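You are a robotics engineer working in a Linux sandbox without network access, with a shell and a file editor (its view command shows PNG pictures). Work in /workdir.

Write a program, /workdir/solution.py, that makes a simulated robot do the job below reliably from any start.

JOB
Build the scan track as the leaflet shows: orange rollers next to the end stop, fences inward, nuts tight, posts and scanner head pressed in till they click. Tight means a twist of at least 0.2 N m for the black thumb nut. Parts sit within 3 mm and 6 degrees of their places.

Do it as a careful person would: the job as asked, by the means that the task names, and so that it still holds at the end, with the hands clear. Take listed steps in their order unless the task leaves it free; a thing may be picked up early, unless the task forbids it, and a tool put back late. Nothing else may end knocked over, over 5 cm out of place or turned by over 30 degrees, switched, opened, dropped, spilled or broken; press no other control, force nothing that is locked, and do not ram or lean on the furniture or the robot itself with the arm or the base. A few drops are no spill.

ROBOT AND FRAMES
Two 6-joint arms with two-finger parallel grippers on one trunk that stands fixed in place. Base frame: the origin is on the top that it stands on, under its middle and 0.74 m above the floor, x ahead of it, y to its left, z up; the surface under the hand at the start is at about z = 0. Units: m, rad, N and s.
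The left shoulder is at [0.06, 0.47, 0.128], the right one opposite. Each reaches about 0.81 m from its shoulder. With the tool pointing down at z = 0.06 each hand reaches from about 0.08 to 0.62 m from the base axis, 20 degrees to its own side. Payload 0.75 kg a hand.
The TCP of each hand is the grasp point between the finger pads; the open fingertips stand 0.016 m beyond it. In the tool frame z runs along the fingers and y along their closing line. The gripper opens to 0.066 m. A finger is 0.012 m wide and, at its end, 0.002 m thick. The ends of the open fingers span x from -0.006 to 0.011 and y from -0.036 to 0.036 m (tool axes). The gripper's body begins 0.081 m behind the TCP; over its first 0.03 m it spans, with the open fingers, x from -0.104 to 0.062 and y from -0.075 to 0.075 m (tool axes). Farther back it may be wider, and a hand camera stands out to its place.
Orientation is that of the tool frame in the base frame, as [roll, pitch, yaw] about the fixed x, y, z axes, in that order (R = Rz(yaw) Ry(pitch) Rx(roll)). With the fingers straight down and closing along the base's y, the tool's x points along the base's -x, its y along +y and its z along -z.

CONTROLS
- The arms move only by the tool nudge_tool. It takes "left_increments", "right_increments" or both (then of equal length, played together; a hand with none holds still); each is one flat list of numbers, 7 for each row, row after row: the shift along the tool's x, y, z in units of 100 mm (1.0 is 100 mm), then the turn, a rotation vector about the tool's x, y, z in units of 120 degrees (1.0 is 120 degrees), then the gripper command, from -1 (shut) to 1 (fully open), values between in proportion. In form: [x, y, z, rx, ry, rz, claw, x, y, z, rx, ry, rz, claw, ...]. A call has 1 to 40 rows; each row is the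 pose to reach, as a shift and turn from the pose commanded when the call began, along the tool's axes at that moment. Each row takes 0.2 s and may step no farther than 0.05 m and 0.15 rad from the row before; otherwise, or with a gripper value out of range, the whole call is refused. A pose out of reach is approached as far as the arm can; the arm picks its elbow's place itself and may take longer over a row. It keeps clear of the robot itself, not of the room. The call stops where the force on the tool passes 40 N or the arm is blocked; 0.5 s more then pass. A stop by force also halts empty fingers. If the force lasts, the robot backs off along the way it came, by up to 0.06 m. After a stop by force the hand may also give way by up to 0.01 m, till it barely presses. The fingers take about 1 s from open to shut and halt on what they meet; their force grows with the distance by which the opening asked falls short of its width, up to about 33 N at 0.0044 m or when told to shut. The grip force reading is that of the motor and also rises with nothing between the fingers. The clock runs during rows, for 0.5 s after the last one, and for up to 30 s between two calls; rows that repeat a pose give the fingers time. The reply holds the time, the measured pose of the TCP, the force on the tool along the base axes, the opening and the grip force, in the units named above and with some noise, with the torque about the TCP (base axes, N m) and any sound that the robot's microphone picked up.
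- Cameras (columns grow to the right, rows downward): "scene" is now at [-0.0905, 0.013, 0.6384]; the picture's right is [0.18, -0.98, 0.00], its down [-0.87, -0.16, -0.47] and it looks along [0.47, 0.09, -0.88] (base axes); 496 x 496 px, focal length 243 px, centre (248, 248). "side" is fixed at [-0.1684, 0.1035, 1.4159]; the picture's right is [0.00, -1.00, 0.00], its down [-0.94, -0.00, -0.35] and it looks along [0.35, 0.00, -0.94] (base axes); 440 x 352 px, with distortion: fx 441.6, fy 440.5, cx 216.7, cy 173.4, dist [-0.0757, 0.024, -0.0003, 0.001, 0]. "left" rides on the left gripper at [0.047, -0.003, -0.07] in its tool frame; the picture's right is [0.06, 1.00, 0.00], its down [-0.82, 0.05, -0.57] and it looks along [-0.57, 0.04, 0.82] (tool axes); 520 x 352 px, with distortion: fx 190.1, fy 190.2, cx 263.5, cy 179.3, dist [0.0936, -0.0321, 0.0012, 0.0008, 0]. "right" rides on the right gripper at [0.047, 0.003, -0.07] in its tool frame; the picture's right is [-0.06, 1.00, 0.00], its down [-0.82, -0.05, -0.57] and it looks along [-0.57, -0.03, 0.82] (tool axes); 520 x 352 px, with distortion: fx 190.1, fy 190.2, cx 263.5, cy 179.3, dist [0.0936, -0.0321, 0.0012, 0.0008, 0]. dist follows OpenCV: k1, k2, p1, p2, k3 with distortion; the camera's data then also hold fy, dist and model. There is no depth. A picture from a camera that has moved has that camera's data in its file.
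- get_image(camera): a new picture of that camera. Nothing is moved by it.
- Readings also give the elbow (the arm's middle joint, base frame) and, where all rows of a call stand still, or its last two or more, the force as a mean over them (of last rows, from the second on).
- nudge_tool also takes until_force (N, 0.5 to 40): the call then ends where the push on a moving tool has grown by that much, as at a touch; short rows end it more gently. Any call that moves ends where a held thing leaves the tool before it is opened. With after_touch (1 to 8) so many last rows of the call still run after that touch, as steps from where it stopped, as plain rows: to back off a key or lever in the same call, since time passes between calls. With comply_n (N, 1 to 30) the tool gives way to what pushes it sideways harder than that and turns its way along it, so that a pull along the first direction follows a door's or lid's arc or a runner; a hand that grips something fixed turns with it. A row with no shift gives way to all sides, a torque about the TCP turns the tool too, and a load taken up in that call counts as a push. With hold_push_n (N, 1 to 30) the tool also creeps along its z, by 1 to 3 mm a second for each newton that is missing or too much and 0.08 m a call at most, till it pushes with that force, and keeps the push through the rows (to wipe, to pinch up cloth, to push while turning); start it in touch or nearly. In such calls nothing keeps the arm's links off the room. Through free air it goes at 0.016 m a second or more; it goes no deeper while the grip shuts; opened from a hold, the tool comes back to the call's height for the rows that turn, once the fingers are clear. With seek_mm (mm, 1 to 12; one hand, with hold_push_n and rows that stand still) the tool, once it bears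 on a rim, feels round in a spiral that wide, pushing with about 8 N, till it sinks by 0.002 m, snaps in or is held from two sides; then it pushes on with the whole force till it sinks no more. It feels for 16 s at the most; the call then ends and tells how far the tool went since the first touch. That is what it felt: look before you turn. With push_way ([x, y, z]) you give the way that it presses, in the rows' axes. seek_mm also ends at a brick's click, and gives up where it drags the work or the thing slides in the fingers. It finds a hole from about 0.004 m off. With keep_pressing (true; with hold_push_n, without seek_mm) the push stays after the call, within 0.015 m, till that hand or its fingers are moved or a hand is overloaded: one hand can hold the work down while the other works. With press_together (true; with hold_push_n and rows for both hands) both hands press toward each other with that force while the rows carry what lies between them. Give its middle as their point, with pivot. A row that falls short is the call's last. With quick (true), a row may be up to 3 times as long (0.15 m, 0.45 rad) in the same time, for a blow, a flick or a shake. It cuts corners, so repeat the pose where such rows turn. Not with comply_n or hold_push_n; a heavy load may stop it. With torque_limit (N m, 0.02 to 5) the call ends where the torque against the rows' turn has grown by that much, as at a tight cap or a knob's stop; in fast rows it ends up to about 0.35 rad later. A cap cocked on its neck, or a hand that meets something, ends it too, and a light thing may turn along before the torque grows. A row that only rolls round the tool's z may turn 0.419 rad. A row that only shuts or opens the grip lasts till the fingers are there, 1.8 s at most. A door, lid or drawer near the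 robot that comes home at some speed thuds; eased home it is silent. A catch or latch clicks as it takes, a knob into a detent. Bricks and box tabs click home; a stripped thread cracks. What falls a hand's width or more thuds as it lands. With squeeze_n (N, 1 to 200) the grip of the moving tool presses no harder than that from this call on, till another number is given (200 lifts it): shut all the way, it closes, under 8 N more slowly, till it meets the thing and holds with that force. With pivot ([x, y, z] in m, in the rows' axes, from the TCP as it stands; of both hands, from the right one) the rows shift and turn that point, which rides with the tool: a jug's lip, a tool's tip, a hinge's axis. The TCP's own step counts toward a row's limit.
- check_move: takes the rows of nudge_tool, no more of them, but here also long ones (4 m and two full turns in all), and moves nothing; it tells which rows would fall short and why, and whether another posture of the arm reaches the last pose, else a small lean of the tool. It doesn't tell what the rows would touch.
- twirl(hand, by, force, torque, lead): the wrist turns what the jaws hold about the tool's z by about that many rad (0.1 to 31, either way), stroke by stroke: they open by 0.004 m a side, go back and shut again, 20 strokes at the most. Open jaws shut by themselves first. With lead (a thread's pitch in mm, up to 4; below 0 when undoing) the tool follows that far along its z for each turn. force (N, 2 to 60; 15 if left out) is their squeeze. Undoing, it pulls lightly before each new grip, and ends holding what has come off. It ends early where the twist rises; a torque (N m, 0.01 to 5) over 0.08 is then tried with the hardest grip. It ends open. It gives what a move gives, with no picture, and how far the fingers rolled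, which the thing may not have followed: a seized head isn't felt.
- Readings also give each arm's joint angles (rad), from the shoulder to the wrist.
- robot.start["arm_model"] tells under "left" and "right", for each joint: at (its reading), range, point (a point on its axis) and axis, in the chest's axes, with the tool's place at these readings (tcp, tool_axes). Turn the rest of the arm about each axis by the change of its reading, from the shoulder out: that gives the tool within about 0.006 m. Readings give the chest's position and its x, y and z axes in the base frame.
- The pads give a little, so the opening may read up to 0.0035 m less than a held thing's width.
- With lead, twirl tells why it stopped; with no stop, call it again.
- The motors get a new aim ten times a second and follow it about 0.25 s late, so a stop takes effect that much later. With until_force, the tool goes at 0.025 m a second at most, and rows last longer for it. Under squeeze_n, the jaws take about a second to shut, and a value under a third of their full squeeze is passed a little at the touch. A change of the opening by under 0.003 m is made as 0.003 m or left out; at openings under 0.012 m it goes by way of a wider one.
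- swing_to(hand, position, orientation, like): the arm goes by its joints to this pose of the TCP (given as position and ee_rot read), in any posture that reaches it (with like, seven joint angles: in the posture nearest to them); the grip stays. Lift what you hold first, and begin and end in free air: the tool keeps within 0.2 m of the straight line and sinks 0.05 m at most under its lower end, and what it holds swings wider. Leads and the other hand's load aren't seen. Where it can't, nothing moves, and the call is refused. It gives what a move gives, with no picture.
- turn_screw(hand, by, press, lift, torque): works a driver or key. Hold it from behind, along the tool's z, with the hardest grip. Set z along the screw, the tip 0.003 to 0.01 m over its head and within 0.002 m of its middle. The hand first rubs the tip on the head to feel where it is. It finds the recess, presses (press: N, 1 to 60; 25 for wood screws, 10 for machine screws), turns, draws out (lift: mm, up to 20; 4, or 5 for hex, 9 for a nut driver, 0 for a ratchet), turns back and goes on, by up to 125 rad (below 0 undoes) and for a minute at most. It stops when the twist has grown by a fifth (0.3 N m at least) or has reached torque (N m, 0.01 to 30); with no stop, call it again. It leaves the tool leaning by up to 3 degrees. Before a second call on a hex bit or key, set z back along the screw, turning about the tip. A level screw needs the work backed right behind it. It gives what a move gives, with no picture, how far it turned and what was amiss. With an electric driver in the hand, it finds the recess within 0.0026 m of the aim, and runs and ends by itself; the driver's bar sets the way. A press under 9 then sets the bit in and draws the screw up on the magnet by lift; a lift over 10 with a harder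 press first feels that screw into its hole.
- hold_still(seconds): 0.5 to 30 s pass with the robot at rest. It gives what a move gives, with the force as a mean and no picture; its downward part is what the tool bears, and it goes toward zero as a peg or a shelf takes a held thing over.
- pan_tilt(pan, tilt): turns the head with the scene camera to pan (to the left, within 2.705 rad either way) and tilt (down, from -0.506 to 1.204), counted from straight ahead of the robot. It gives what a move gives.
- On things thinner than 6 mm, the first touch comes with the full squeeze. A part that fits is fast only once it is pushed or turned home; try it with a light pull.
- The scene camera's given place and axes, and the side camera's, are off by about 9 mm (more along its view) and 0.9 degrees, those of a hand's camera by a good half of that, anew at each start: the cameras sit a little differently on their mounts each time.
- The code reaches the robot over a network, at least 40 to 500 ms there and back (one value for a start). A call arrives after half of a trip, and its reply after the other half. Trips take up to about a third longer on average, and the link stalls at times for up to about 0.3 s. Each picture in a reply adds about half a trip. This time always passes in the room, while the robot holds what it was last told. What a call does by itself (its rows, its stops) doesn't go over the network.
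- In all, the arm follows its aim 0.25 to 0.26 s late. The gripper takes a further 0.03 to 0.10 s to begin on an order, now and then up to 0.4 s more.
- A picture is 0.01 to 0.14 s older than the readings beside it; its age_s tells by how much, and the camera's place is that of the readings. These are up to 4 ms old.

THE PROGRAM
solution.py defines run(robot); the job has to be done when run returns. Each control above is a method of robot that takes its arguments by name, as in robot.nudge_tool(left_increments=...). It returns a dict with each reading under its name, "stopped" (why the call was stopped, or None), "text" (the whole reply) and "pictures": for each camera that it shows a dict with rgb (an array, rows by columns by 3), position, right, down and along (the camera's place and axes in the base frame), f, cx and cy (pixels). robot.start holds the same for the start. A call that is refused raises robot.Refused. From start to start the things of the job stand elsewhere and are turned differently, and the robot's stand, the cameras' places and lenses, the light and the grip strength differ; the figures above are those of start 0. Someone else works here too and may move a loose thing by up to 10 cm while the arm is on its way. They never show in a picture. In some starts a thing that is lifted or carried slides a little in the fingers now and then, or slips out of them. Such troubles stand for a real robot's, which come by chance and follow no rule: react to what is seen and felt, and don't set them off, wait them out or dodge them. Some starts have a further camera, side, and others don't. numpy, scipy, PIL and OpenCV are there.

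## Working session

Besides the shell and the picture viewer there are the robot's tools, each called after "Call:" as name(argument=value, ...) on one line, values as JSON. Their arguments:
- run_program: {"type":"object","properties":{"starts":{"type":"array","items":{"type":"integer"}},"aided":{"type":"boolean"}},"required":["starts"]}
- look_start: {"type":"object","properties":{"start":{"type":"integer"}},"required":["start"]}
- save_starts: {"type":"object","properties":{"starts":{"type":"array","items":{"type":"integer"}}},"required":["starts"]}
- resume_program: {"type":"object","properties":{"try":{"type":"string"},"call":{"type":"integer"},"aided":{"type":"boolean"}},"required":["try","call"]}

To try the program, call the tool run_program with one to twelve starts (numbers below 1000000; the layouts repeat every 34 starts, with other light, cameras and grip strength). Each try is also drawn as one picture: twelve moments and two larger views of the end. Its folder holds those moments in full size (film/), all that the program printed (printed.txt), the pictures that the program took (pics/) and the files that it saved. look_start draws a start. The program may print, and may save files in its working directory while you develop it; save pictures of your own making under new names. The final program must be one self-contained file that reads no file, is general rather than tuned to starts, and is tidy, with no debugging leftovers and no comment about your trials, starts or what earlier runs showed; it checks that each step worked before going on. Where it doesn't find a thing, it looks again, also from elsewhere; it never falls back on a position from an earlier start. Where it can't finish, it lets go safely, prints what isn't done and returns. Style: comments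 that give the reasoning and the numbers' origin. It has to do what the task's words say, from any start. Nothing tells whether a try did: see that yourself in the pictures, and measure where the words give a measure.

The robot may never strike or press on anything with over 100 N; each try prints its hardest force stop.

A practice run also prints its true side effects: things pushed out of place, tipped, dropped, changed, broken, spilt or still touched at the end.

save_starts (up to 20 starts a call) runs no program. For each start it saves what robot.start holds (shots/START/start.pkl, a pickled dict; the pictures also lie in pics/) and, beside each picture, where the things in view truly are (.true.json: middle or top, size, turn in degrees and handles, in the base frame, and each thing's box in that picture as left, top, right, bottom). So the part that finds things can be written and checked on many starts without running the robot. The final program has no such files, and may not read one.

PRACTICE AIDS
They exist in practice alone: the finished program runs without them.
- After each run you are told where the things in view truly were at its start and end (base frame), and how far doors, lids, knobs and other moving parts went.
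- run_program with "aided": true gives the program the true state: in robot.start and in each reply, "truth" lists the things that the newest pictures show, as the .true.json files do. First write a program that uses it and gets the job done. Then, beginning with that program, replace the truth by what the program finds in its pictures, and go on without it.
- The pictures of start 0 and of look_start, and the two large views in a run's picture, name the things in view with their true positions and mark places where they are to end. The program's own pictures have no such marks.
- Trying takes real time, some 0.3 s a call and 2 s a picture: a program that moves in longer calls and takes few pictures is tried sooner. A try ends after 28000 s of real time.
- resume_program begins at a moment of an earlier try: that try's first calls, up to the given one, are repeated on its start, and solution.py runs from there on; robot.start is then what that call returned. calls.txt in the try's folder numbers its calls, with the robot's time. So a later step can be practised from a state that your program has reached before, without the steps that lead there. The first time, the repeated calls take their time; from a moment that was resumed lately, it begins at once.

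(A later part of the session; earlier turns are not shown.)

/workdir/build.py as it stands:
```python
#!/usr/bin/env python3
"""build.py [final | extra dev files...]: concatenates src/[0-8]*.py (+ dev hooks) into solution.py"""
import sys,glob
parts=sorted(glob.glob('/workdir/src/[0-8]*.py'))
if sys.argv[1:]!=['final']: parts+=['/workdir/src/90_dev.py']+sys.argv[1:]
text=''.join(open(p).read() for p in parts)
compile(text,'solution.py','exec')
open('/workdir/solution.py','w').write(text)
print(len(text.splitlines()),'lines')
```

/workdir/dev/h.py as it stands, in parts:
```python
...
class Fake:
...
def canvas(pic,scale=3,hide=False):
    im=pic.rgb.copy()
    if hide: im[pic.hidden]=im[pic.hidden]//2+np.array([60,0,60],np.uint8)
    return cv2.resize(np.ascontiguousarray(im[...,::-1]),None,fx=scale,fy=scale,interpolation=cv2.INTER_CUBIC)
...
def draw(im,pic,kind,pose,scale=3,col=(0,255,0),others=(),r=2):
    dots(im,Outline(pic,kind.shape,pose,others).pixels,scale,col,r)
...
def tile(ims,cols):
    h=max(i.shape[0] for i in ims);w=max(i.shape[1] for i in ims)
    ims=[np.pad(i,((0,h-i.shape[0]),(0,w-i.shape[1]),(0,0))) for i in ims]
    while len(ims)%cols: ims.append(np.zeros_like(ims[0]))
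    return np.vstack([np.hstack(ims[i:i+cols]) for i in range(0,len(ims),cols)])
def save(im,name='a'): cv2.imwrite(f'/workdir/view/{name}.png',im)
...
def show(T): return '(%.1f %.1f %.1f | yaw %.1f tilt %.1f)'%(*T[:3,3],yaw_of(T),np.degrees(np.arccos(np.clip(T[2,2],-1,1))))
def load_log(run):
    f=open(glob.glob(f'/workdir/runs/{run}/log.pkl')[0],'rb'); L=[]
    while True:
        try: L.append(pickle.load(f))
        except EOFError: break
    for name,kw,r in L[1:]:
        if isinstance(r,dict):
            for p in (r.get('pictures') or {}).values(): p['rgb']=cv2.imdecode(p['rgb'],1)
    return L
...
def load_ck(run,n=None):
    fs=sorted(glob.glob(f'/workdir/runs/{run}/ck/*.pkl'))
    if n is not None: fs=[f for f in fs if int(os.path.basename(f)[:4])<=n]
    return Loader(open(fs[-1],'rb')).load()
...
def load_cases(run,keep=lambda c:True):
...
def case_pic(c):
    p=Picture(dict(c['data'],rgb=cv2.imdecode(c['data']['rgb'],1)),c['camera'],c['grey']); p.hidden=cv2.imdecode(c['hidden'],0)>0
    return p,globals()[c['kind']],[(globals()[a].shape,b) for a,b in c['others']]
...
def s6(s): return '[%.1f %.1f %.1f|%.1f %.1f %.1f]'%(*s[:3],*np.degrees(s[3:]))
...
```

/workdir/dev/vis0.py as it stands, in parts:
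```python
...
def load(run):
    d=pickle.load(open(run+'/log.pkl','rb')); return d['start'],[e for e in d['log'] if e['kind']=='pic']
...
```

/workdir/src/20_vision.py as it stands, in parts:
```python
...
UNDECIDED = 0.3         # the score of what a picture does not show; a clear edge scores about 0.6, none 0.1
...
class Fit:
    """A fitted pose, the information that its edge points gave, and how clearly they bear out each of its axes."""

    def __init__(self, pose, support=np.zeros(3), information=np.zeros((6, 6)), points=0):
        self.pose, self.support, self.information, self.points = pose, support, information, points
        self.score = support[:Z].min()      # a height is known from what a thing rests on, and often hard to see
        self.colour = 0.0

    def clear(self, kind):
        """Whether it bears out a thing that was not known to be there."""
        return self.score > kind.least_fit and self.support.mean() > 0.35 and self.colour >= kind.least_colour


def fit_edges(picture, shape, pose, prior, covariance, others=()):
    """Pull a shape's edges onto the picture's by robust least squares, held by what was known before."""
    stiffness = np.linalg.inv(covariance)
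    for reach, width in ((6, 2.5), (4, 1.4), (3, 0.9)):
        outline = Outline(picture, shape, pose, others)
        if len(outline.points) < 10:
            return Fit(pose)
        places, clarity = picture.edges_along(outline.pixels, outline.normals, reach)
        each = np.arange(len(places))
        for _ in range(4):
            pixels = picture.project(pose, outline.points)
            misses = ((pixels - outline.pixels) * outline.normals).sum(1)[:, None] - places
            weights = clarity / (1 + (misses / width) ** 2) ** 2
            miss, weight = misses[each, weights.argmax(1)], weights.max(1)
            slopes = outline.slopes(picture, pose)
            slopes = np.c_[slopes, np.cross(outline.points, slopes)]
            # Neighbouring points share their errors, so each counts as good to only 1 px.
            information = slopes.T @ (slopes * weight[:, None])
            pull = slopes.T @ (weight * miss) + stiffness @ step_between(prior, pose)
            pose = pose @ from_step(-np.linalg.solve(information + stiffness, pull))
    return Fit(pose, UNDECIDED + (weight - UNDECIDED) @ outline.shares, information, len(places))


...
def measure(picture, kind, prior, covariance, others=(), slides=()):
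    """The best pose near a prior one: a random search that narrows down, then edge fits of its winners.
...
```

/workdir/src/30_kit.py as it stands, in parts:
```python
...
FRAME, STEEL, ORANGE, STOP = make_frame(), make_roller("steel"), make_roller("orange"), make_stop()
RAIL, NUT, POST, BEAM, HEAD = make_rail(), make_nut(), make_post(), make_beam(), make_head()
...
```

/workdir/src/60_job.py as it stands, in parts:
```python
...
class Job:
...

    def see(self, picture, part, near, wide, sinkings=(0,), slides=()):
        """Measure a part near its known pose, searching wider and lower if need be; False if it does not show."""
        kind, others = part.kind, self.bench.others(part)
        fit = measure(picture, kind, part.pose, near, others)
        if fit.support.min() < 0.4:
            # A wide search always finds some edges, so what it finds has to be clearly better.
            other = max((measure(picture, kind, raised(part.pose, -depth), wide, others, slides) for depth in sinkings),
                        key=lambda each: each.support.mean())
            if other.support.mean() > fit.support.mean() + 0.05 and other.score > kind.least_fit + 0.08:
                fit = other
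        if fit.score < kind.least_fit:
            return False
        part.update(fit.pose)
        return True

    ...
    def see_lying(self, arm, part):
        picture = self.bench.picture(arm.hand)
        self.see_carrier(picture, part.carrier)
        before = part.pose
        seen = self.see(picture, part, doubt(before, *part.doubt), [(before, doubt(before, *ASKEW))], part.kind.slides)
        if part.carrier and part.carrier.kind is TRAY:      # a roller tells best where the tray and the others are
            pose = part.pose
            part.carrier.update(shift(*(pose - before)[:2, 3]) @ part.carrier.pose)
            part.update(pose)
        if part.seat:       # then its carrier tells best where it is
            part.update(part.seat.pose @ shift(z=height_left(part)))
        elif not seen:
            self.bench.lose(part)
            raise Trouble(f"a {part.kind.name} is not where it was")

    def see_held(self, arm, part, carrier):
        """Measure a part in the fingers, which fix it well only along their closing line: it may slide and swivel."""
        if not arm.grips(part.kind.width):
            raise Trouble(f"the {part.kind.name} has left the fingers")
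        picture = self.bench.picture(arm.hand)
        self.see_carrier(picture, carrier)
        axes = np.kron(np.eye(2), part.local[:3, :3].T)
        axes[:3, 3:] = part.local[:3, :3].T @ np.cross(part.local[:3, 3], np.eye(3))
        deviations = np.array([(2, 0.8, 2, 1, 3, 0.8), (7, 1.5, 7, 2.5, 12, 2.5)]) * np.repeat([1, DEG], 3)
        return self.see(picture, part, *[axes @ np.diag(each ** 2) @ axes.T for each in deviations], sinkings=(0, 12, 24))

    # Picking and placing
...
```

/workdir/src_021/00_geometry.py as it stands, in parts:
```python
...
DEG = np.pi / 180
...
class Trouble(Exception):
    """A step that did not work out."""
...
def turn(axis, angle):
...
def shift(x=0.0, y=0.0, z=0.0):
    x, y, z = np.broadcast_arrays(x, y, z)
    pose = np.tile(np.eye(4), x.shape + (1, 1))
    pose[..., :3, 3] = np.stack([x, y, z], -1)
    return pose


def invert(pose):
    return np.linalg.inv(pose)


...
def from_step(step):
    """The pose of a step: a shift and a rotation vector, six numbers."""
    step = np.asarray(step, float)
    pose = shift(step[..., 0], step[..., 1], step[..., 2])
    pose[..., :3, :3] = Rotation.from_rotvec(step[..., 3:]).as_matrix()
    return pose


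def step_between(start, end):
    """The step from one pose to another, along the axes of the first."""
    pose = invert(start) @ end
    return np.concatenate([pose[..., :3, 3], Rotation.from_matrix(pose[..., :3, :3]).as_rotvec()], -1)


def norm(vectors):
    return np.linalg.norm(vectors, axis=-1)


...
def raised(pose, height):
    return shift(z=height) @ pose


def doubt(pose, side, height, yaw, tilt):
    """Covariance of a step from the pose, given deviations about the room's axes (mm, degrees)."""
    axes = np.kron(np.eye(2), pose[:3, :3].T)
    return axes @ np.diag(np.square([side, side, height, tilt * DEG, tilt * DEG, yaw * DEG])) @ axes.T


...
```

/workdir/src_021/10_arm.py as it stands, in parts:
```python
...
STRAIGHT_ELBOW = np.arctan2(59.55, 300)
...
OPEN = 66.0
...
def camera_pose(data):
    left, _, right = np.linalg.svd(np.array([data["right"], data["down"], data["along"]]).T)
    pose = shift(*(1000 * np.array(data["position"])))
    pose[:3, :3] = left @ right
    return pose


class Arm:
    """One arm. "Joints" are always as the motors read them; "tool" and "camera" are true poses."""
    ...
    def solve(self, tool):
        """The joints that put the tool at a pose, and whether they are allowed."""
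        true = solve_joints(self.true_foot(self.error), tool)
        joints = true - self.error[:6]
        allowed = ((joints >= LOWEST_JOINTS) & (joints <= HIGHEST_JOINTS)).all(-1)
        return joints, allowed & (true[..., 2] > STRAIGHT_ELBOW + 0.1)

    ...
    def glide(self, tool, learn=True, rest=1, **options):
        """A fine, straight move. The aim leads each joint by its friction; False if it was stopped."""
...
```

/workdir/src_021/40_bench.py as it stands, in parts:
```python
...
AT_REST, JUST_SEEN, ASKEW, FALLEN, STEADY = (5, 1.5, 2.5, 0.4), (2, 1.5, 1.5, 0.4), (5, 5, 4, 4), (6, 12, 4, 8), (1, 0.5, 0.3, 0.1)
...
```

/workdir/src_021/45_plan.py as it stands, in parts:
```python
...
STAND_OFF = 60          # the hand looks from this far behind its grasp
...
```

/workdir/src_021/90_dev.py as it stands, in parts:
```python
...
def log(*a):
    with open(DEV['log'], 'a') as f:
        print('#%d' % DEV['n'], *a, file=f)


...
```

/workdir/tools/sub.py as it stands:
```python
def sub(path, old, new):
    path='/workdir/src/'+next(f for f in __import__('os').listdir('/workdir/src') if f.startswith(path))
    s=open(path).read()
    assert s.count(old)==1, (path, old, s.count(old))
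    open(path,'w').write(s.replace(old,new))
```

```bash
cd /workdir && PYTHONPATH=tools:$PYTHONPATH python3 - <<'E'
from sub import sub
sub('20', '''    """A fitted pose, the information that its edge points gave, and how clearly they bear out each of its axes."""

    def __init__(self, pose, support=np.zeros(3), information=np.zeros((6, 6)), points=0):
        self.pose, self.support, self.information, self.points = pose, support, information, points
''', '''    """A fitted pose, the information that its edge points gave, and how clearly they bear out each of its axes."""

    def __init__(self, pose, support=np.zeros(3), information=np.zeros((6, 6)), points=0, strain=0.0):
        self.pose, self.support, self.information, self.points = pose, support, information, points
        self.worth = support.mean() - 0.005 * strain        # three deviations from the prior cost 0.05
''')
sub('20', '''    return Fit(pose, UNDECIDED + (weight - UNDECIDED) @ outline.shares, information, len(places))
''', '''    step = step_between(prior, pose)
    return Fit(pose, UNDECIDED + (weight - UNDECIDED) @ outline.shares, information, len(places), step @ stiffness @ step)
''')
sub('60', '''    def see(self, picture, part, near, wide, sinkings=(0,), slides=()):
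        """Measure a part near its known pose, searching wider and lower if need be; False if it does not show."""
''', '''    def see(self, picture, part, near, wide, starts, slides=()):
        """Measure a part near its known pose, or if need be more widely around some starts; False if it does not show."""
''')
sub('60', '''            other = max((measure(picture, kind, raised(part.pose, -depth), wide, others, slides) for depth in sinkings),
                        key=lambda each: each.support.mean())
''', '''            other = max((measure(picture, kind, pose, wide, others, slides) for pose in starts), key=lambda each: each.worth)
''')
sub('60', '''[(before, doubt(before, *ASKEW))], part.kind.slides)''', '''doubt(before, *ASKEW), [before], part.kind.slides)''')
sub('60', '''        return self.see(picture, part, *[axes @ np.diag(each ** 2) @ axes.T for each in deviations], sinkings=(0, 12, 24))
''', '''        near, wide = (axes @ np.diag(each ** 2) @ axes.T for each in deviations)
        slid, swivelled = raised(part.pose, [0, -12, -24]), arm.pose @ turn(Y, np.array([-30, -15, 15, 30]) * DEG) @ part.local
        return self.see(picture, part, near, wide, np.r_[slid, swivelled])
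''')
E
cat > dev/t_held3.py <<'E'
from h import *
# replay see() on in-hand cases: old choice against new
ims=[]
for run in sys.argv[1:]:
    run=os.path.basename(run)
    C=load_cases(run,lambda c:c['kind']!='FRAME' and c['by'] in('see_held','see','<genexpr>'))
    G={}
    for c in C: G.setdefault((c['n'],c['kind']),[]).append(c)
    for (n,k),cs in G.items():
        if len(cs)!=4: continue
        c=cs[0]; p,kind,others=case_pic(c); t=time.time()
        old=max(cs[1:],key=lambda c:c['support'].mean())
        if not(old['support'].mean()>c['support'].mean()+.05 and old['support'][:2].min()>kind.least_fit+.08): old=c
        hand=load_ck(run).bench.arms[0].mount if 0 else None
        tool=c['camera']@invert(from_step([47,0,-70,0,0,0])@np.eye(4))
        # the tool from the camera: nominal mount
        d=c['data']; 
        st=pickle.load(open(f'/workdir/runs/{run}/log.pkl','rb'))[2]
        best=None
        for h in('left','right'):
            a=Arm(Fake(st),h); tl=c['camera']@invert(a.mount); e=norm(camera_pose(d)[:3,3]-c['camera'][:3,3])
            if best is None: best=tl
        tool=best; local=invert(tool)@c['prior']
        starts=np.r_[raised(c['prior'],[0,-12,-24]),tool@turn(Y,np.array([-30,-15,15,30])*DEG)@local]
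        fit=measure(p,kind,c['prior'],c['covariance'],others)
        o=max((measure(p,kind,s,cs[1]['covariance'],others) for s in starts),key=lambda f:f.worth)
        if o.support.mean()>fit.support.mean()+.05 and o.score>kind.least_fit+.08: fit=o
        s=step_between(old['pose'],fit.pose)
        if norm(s[:3])>2.5 or norm(s[3:][:2 if kind in(POST,NUT,HEAD) else 3] if kind not in (STEEL,ORANGE) else s[4:])>2.5*DEG:
            print(run,n,k,'old',s6(step_between(c['prior'],old['pose'])),old['support'],'new',s6(step_between(c['prior'],fit.pose)),fit.support,'%.1fs'%(time.time()-t),flush=True)
            im=canvas(p,1); draw(im,p,kind,old['pose'],1,(255,0,255),others,1); draw(im,p,kind,fit.pose,1,(0,255,0),others,2)
            cv2.putText(im,run[-7:]+' %d'%n,(2,14),0,.5,(0,255,255),1); ims.append(im)
save(tile(ims[:12],3))
E
time python3 dev/t_held3.py runs/021_start{67,99,6,34,41,84,36,69} runs/018_start{33,7}
```

```text
021_start67 267 STOP old [-0.3 -3.0 -4.0|-3.9 0.2 -1.0] [0.18 0.33 0.58] new [-0.4 -12.9 -0.9|-16.4 0.3 -0.0] [0.67 0.47 0.52] 3.5s
021_start67 277 STOP old [0.0 -2.4 -3.2|-3.4 -0.2 -0.9] [0.14 0.3  0.61] new [-0.1 -13.4 -0.9|-17.1 -0.1 -0.2] [0.65 0.45 0.6 ] 3.4s
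021_start67 287 STOP old [-0.3 -1.5 -2.9|-2.6 0.3 -1.7] [0.14 0.32 0.58] new [0.0 -13.8 -1.0|-17.5 -0.1 -0.2] [0.65 0.44 0.62] 3.4s
021_start67 290 STOP old [0.9 1.0 -2.3|-0.3 -0.3 -0.5] [0.17 0.31 0.61] new [0.1 -13.6 -1.0|-17.4 -0.1 -0.2] [0.57 0.43 0.57] 3.4s
021_start99 915 HEAD old [-0.6 -0.4 2.5|-1.7 1.9 0.0] [0.35 0.36 0.29] new [2.3 0.5 1.3|0.1 -3.7 -0.9] [0.36 0.34 0.4 ] 2.7s
021_start6 183 ORANGE old [-3.4 0.1 -0.7|0.0 4.0 -0.2] [0.26 0.59 0.51] new [-0.4 0.1 -1.3|-0.0 4.7 -0.1] [0.34 0.63 0.59] 3.1s
021_start41 932 HEAD old [-0.3 -0.0 -0.0|0.3 0.3 0.0] [0.41 0.54 0.39] new [0.5 0.2 -0.7|-1.6 4.8 1.8] [0.45 0.6  0.46] 2.7s
021_start41 949 HEAD old [-0.1 -0.0 -0.0|0.1 -0.1 0.0] [0.42 0.57 0.38] new [0.4 0.1 -0.8|-1.2 4.9 1.7] [0.48 0.62 0.48] 2.8s
real	3m9.118s
user	2m57.225s
sys	0m10.773s
```

View /workdir/view/a.png

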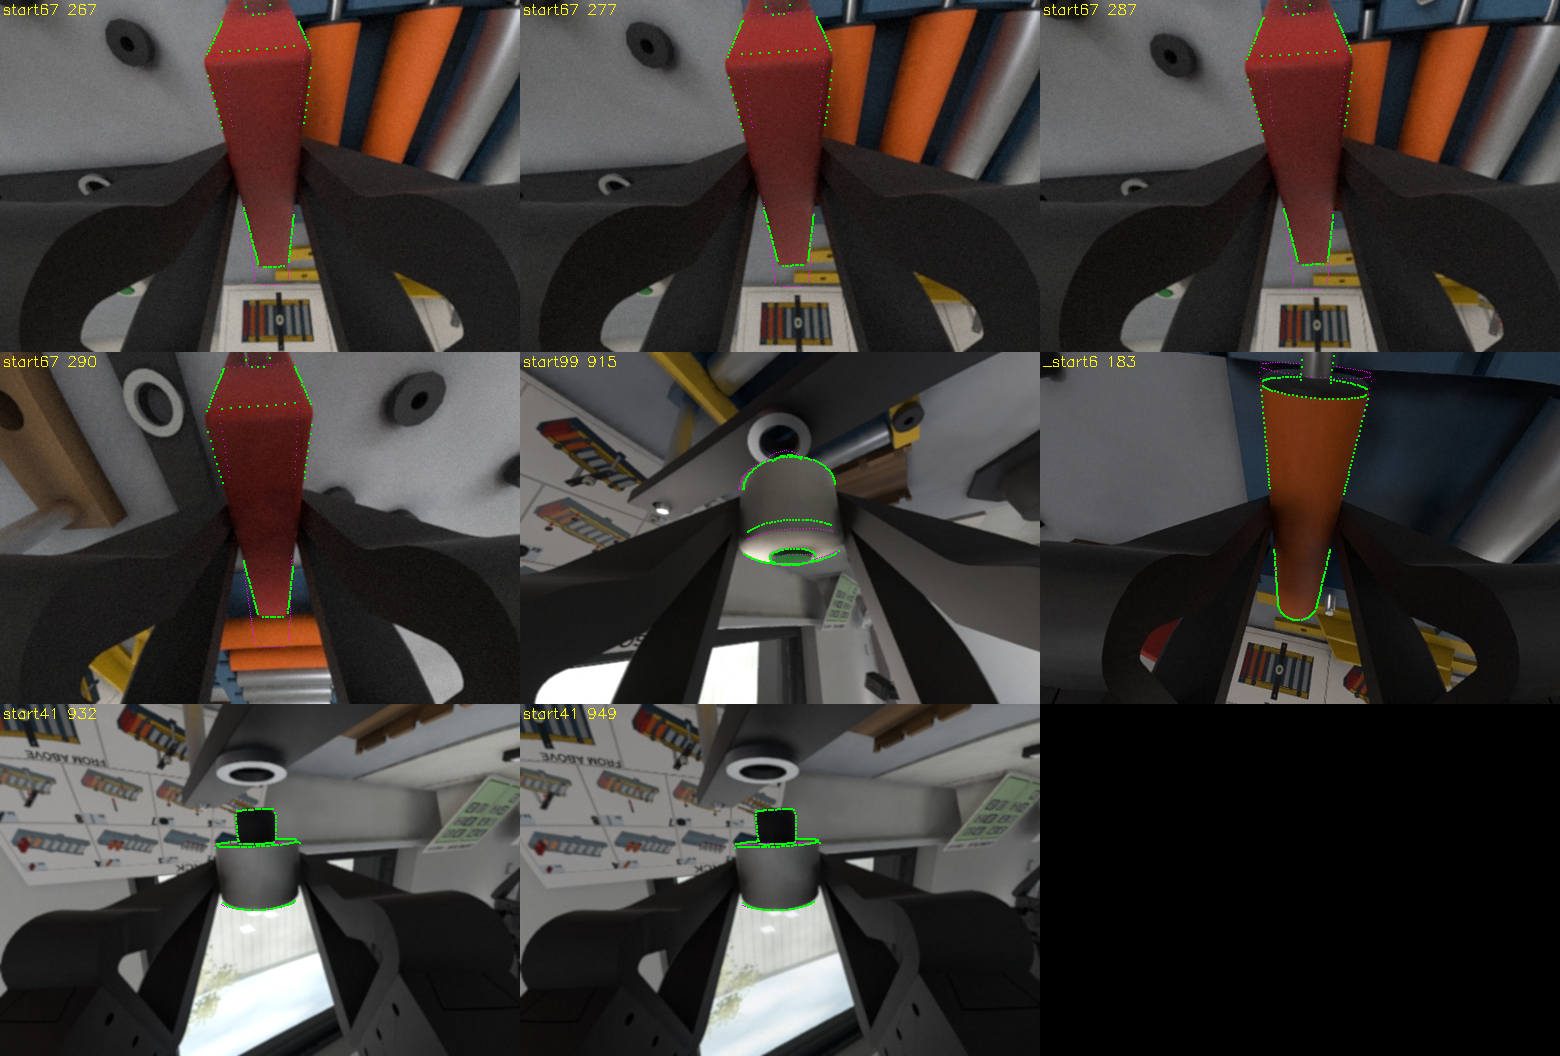

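```bash
cd /workdir && PYTHONPATH=tools:$PYTHONPATH python3 - <<'E'
from sub import sub
sub('10', '''    def settle(self, tool,''', '''    def retreat(self, tool):
        """Glide toward a pose, but only as far as the elbow stays bent."""
        poses = self.pose @ from_step(np.linspace(0, 1, 11)[:, None] * step_between(self.pose, tool))
        bent = self.solve(poses)[0][:, 2] + self.error[2] > STRAIGHT_ELBOW + 0.1
        return self.glide(poses[np.flatnonzero(bent).max(initial=0)], learn=False)

    def settle(self, tool,''')
sub('60', '''        arm.glide(arm.pose @ shift(z=-30), learn=False)
        arm.opening = OPEN
        arm.glide(arm.pose @ shift(z=30 - STAND_OFF))
''', '''        arm.retreat(arm.pose @ shift(z=-30))
        arm.opening = OPEN
        arm.retreat(arm.pose @ shift(z=30 - STAND_OFF))
''')
sub('60', '''            arm.glide(raised(arm.pose, 20), learn=False)
''', '''            arm.retreat(raised(arm.pose, 20))
''')
sub('60', '''raise Trouble(f"a {part.kind.name} is not where it was")''', '''raise Trouble(f"the {part.kind.name} is not where it was")''')
sub('90', '''*['%s %.2f' % (show(f.pose), f.score) for f in fits])''', '''*['%s %.2f col %.2f' % (show(f.pose), f.support.mean(), f.colour) for f in fits])''')
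E
python3 build.py && (time python3 dev/t_plan.py 11 13 15 17 18 20 21 22 25 28 29 > /tmp/plan.txt 2>&1; cut -c1-260 /tmp/plan.txt)
```

```text
2152 lines
11 ste L0 L0 L0 L1 L3 | ora L0 L0 | end R0 | rai L1 L3 | nut R14(0,0)>t>L4!L8/0 R14(0,0)>t>L4!L9/0 R5!R9/0 R4!R8/0 | pos R2!L0/0 R6!L0/0 | bea R11(5,5)>t>L0 | sca R7!L0/0 13s
13 ste L0 L0 L0 L1 L3 | ora L0 L0 | end R10(0,0)>t>L0 | rai L1 L3~ | nut R14(0,0)>t>L4!L9/0 R14(0,0)>t>L4!L8/0 R4!R8/0 R6!R8/0 | pos R0!L0/0 R2!L0/0 | bea R5 | sca R2!L0/0 13s
15 ste L0 L0 L0 L1 L1 | ora L1 L1 | end R0 | rai R2 L13(21,5)~ | nut R14(0,0)>t>L4!L9/0 R14(0,0)>t>L4!L9/0 R4!R8/0 R4!R8/0 | pos R0!L0/0 R2!L1/15 | bea R2 | sca R1!L1/10 13s
17 ste L0 L0 L0 L1 L1 | ora L0 L0 | end R0 | rai L2 L7~ | nut R15(10,10)>t>L4!L9/0 R15(10,10)>t>L4!L8/0 R4!R9/0 R4!R9/0 | pos R0!L0/0 R1!L0/5 | bea R6 | sca R1!L0/0 10s
18 ste L1 L0 L0 L1 L1 | ora L4 L10(15,21) | end R0 | rai R2 R6~ | nut R14(0,0)>t>L4!L9/0 R14(4,4)>t>L4!L9/0 R4!R8/0 R4!R8/0 | pos R0!R0/0 R0!R1/15 | bea R0 | sca R0!R1/10 15s
20 ste L0 L0 L0 L1 L1 | ora L2 L2 | end R1 | rai R2 L18(25,20)~>t>L1 | nut R14(0,0)>t>L4!L8/0 R14(0,0)>t>L4!L8/0 R4!R8/0 R4!R8/0 | pos R0!L0/0 R5!L3/20 | bea R5 | sca R3!L1/15 13s
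21 ste L0 L0 L0 L1 L1 | ora L1 L1 | end R0 | rai L1 L14(21,5)~ | nut R14(0,0)>t>L4!L8/0 R14(0,0)>t>L4!L9/0 R4!R9/0 R4!R9/0 | pos R0!L0/0 R2!L1/15 | bea R4 | sca R2!L1/10 12s
22 ste L0 L0 L0 L1 L1 | ora L1 L2 | end R0 | rai L2 L18(25,20)~>t>L1 | nut R14(0,0)>t>L4!L8/0 R14(0,0)>t>L4!L8/0 R4!R8/0 R4!R8/0 | pos R0!L0/0 R3!L2/20 | bea R5 | sca R3!L1/15 10s
25 ste L0 L0 L0 L1 L6 | ora L0 L0 | end R0 | rai L1 L3 | nut L15(4,4)>t>L4!L8/0 L16(20,20)>t>L4!L9/0 R17(4,4)>t>L7!L9/0 R4!R8/0 | pos R4!L0/0 L8(40,40)!L0/0 | bea R10(0,0)>t>L0 | sca R11(40,40)!L0/0 22s
28 ste L1 L0 L0 L1 L1 | ora L4 L11(15,21) | end R0 | rai R2 R6~ | nut R18(20,20)>t>L4!L8/0 R5!L9/0 R4!R9/0 R14(4,4)>t>R4!R9/0 | pos R0!R0/0 R0!R1/15 | bea R0 | sca R0!R0/5 12s
29 ste L0 L0 L0 L1 L3 | ora L0 L0 | end R0 | rai L1 L2 | nut R15(10,10)>t>L4!L8/0 R15(10,10)>t>L4!L9/0 R4!R8/0 R4!L8/0 | pos R2!L0/0 R6!L0/0 | bea R11(0,0)>t>L1 | sca R7!L0/0 10s
real	2m24.786s
user	2m37.110s
sys	0m5.072s
```

```bash
cd /workdir && rm -rf src_022 && cp -r src src_022
```

```text
(no output)
```

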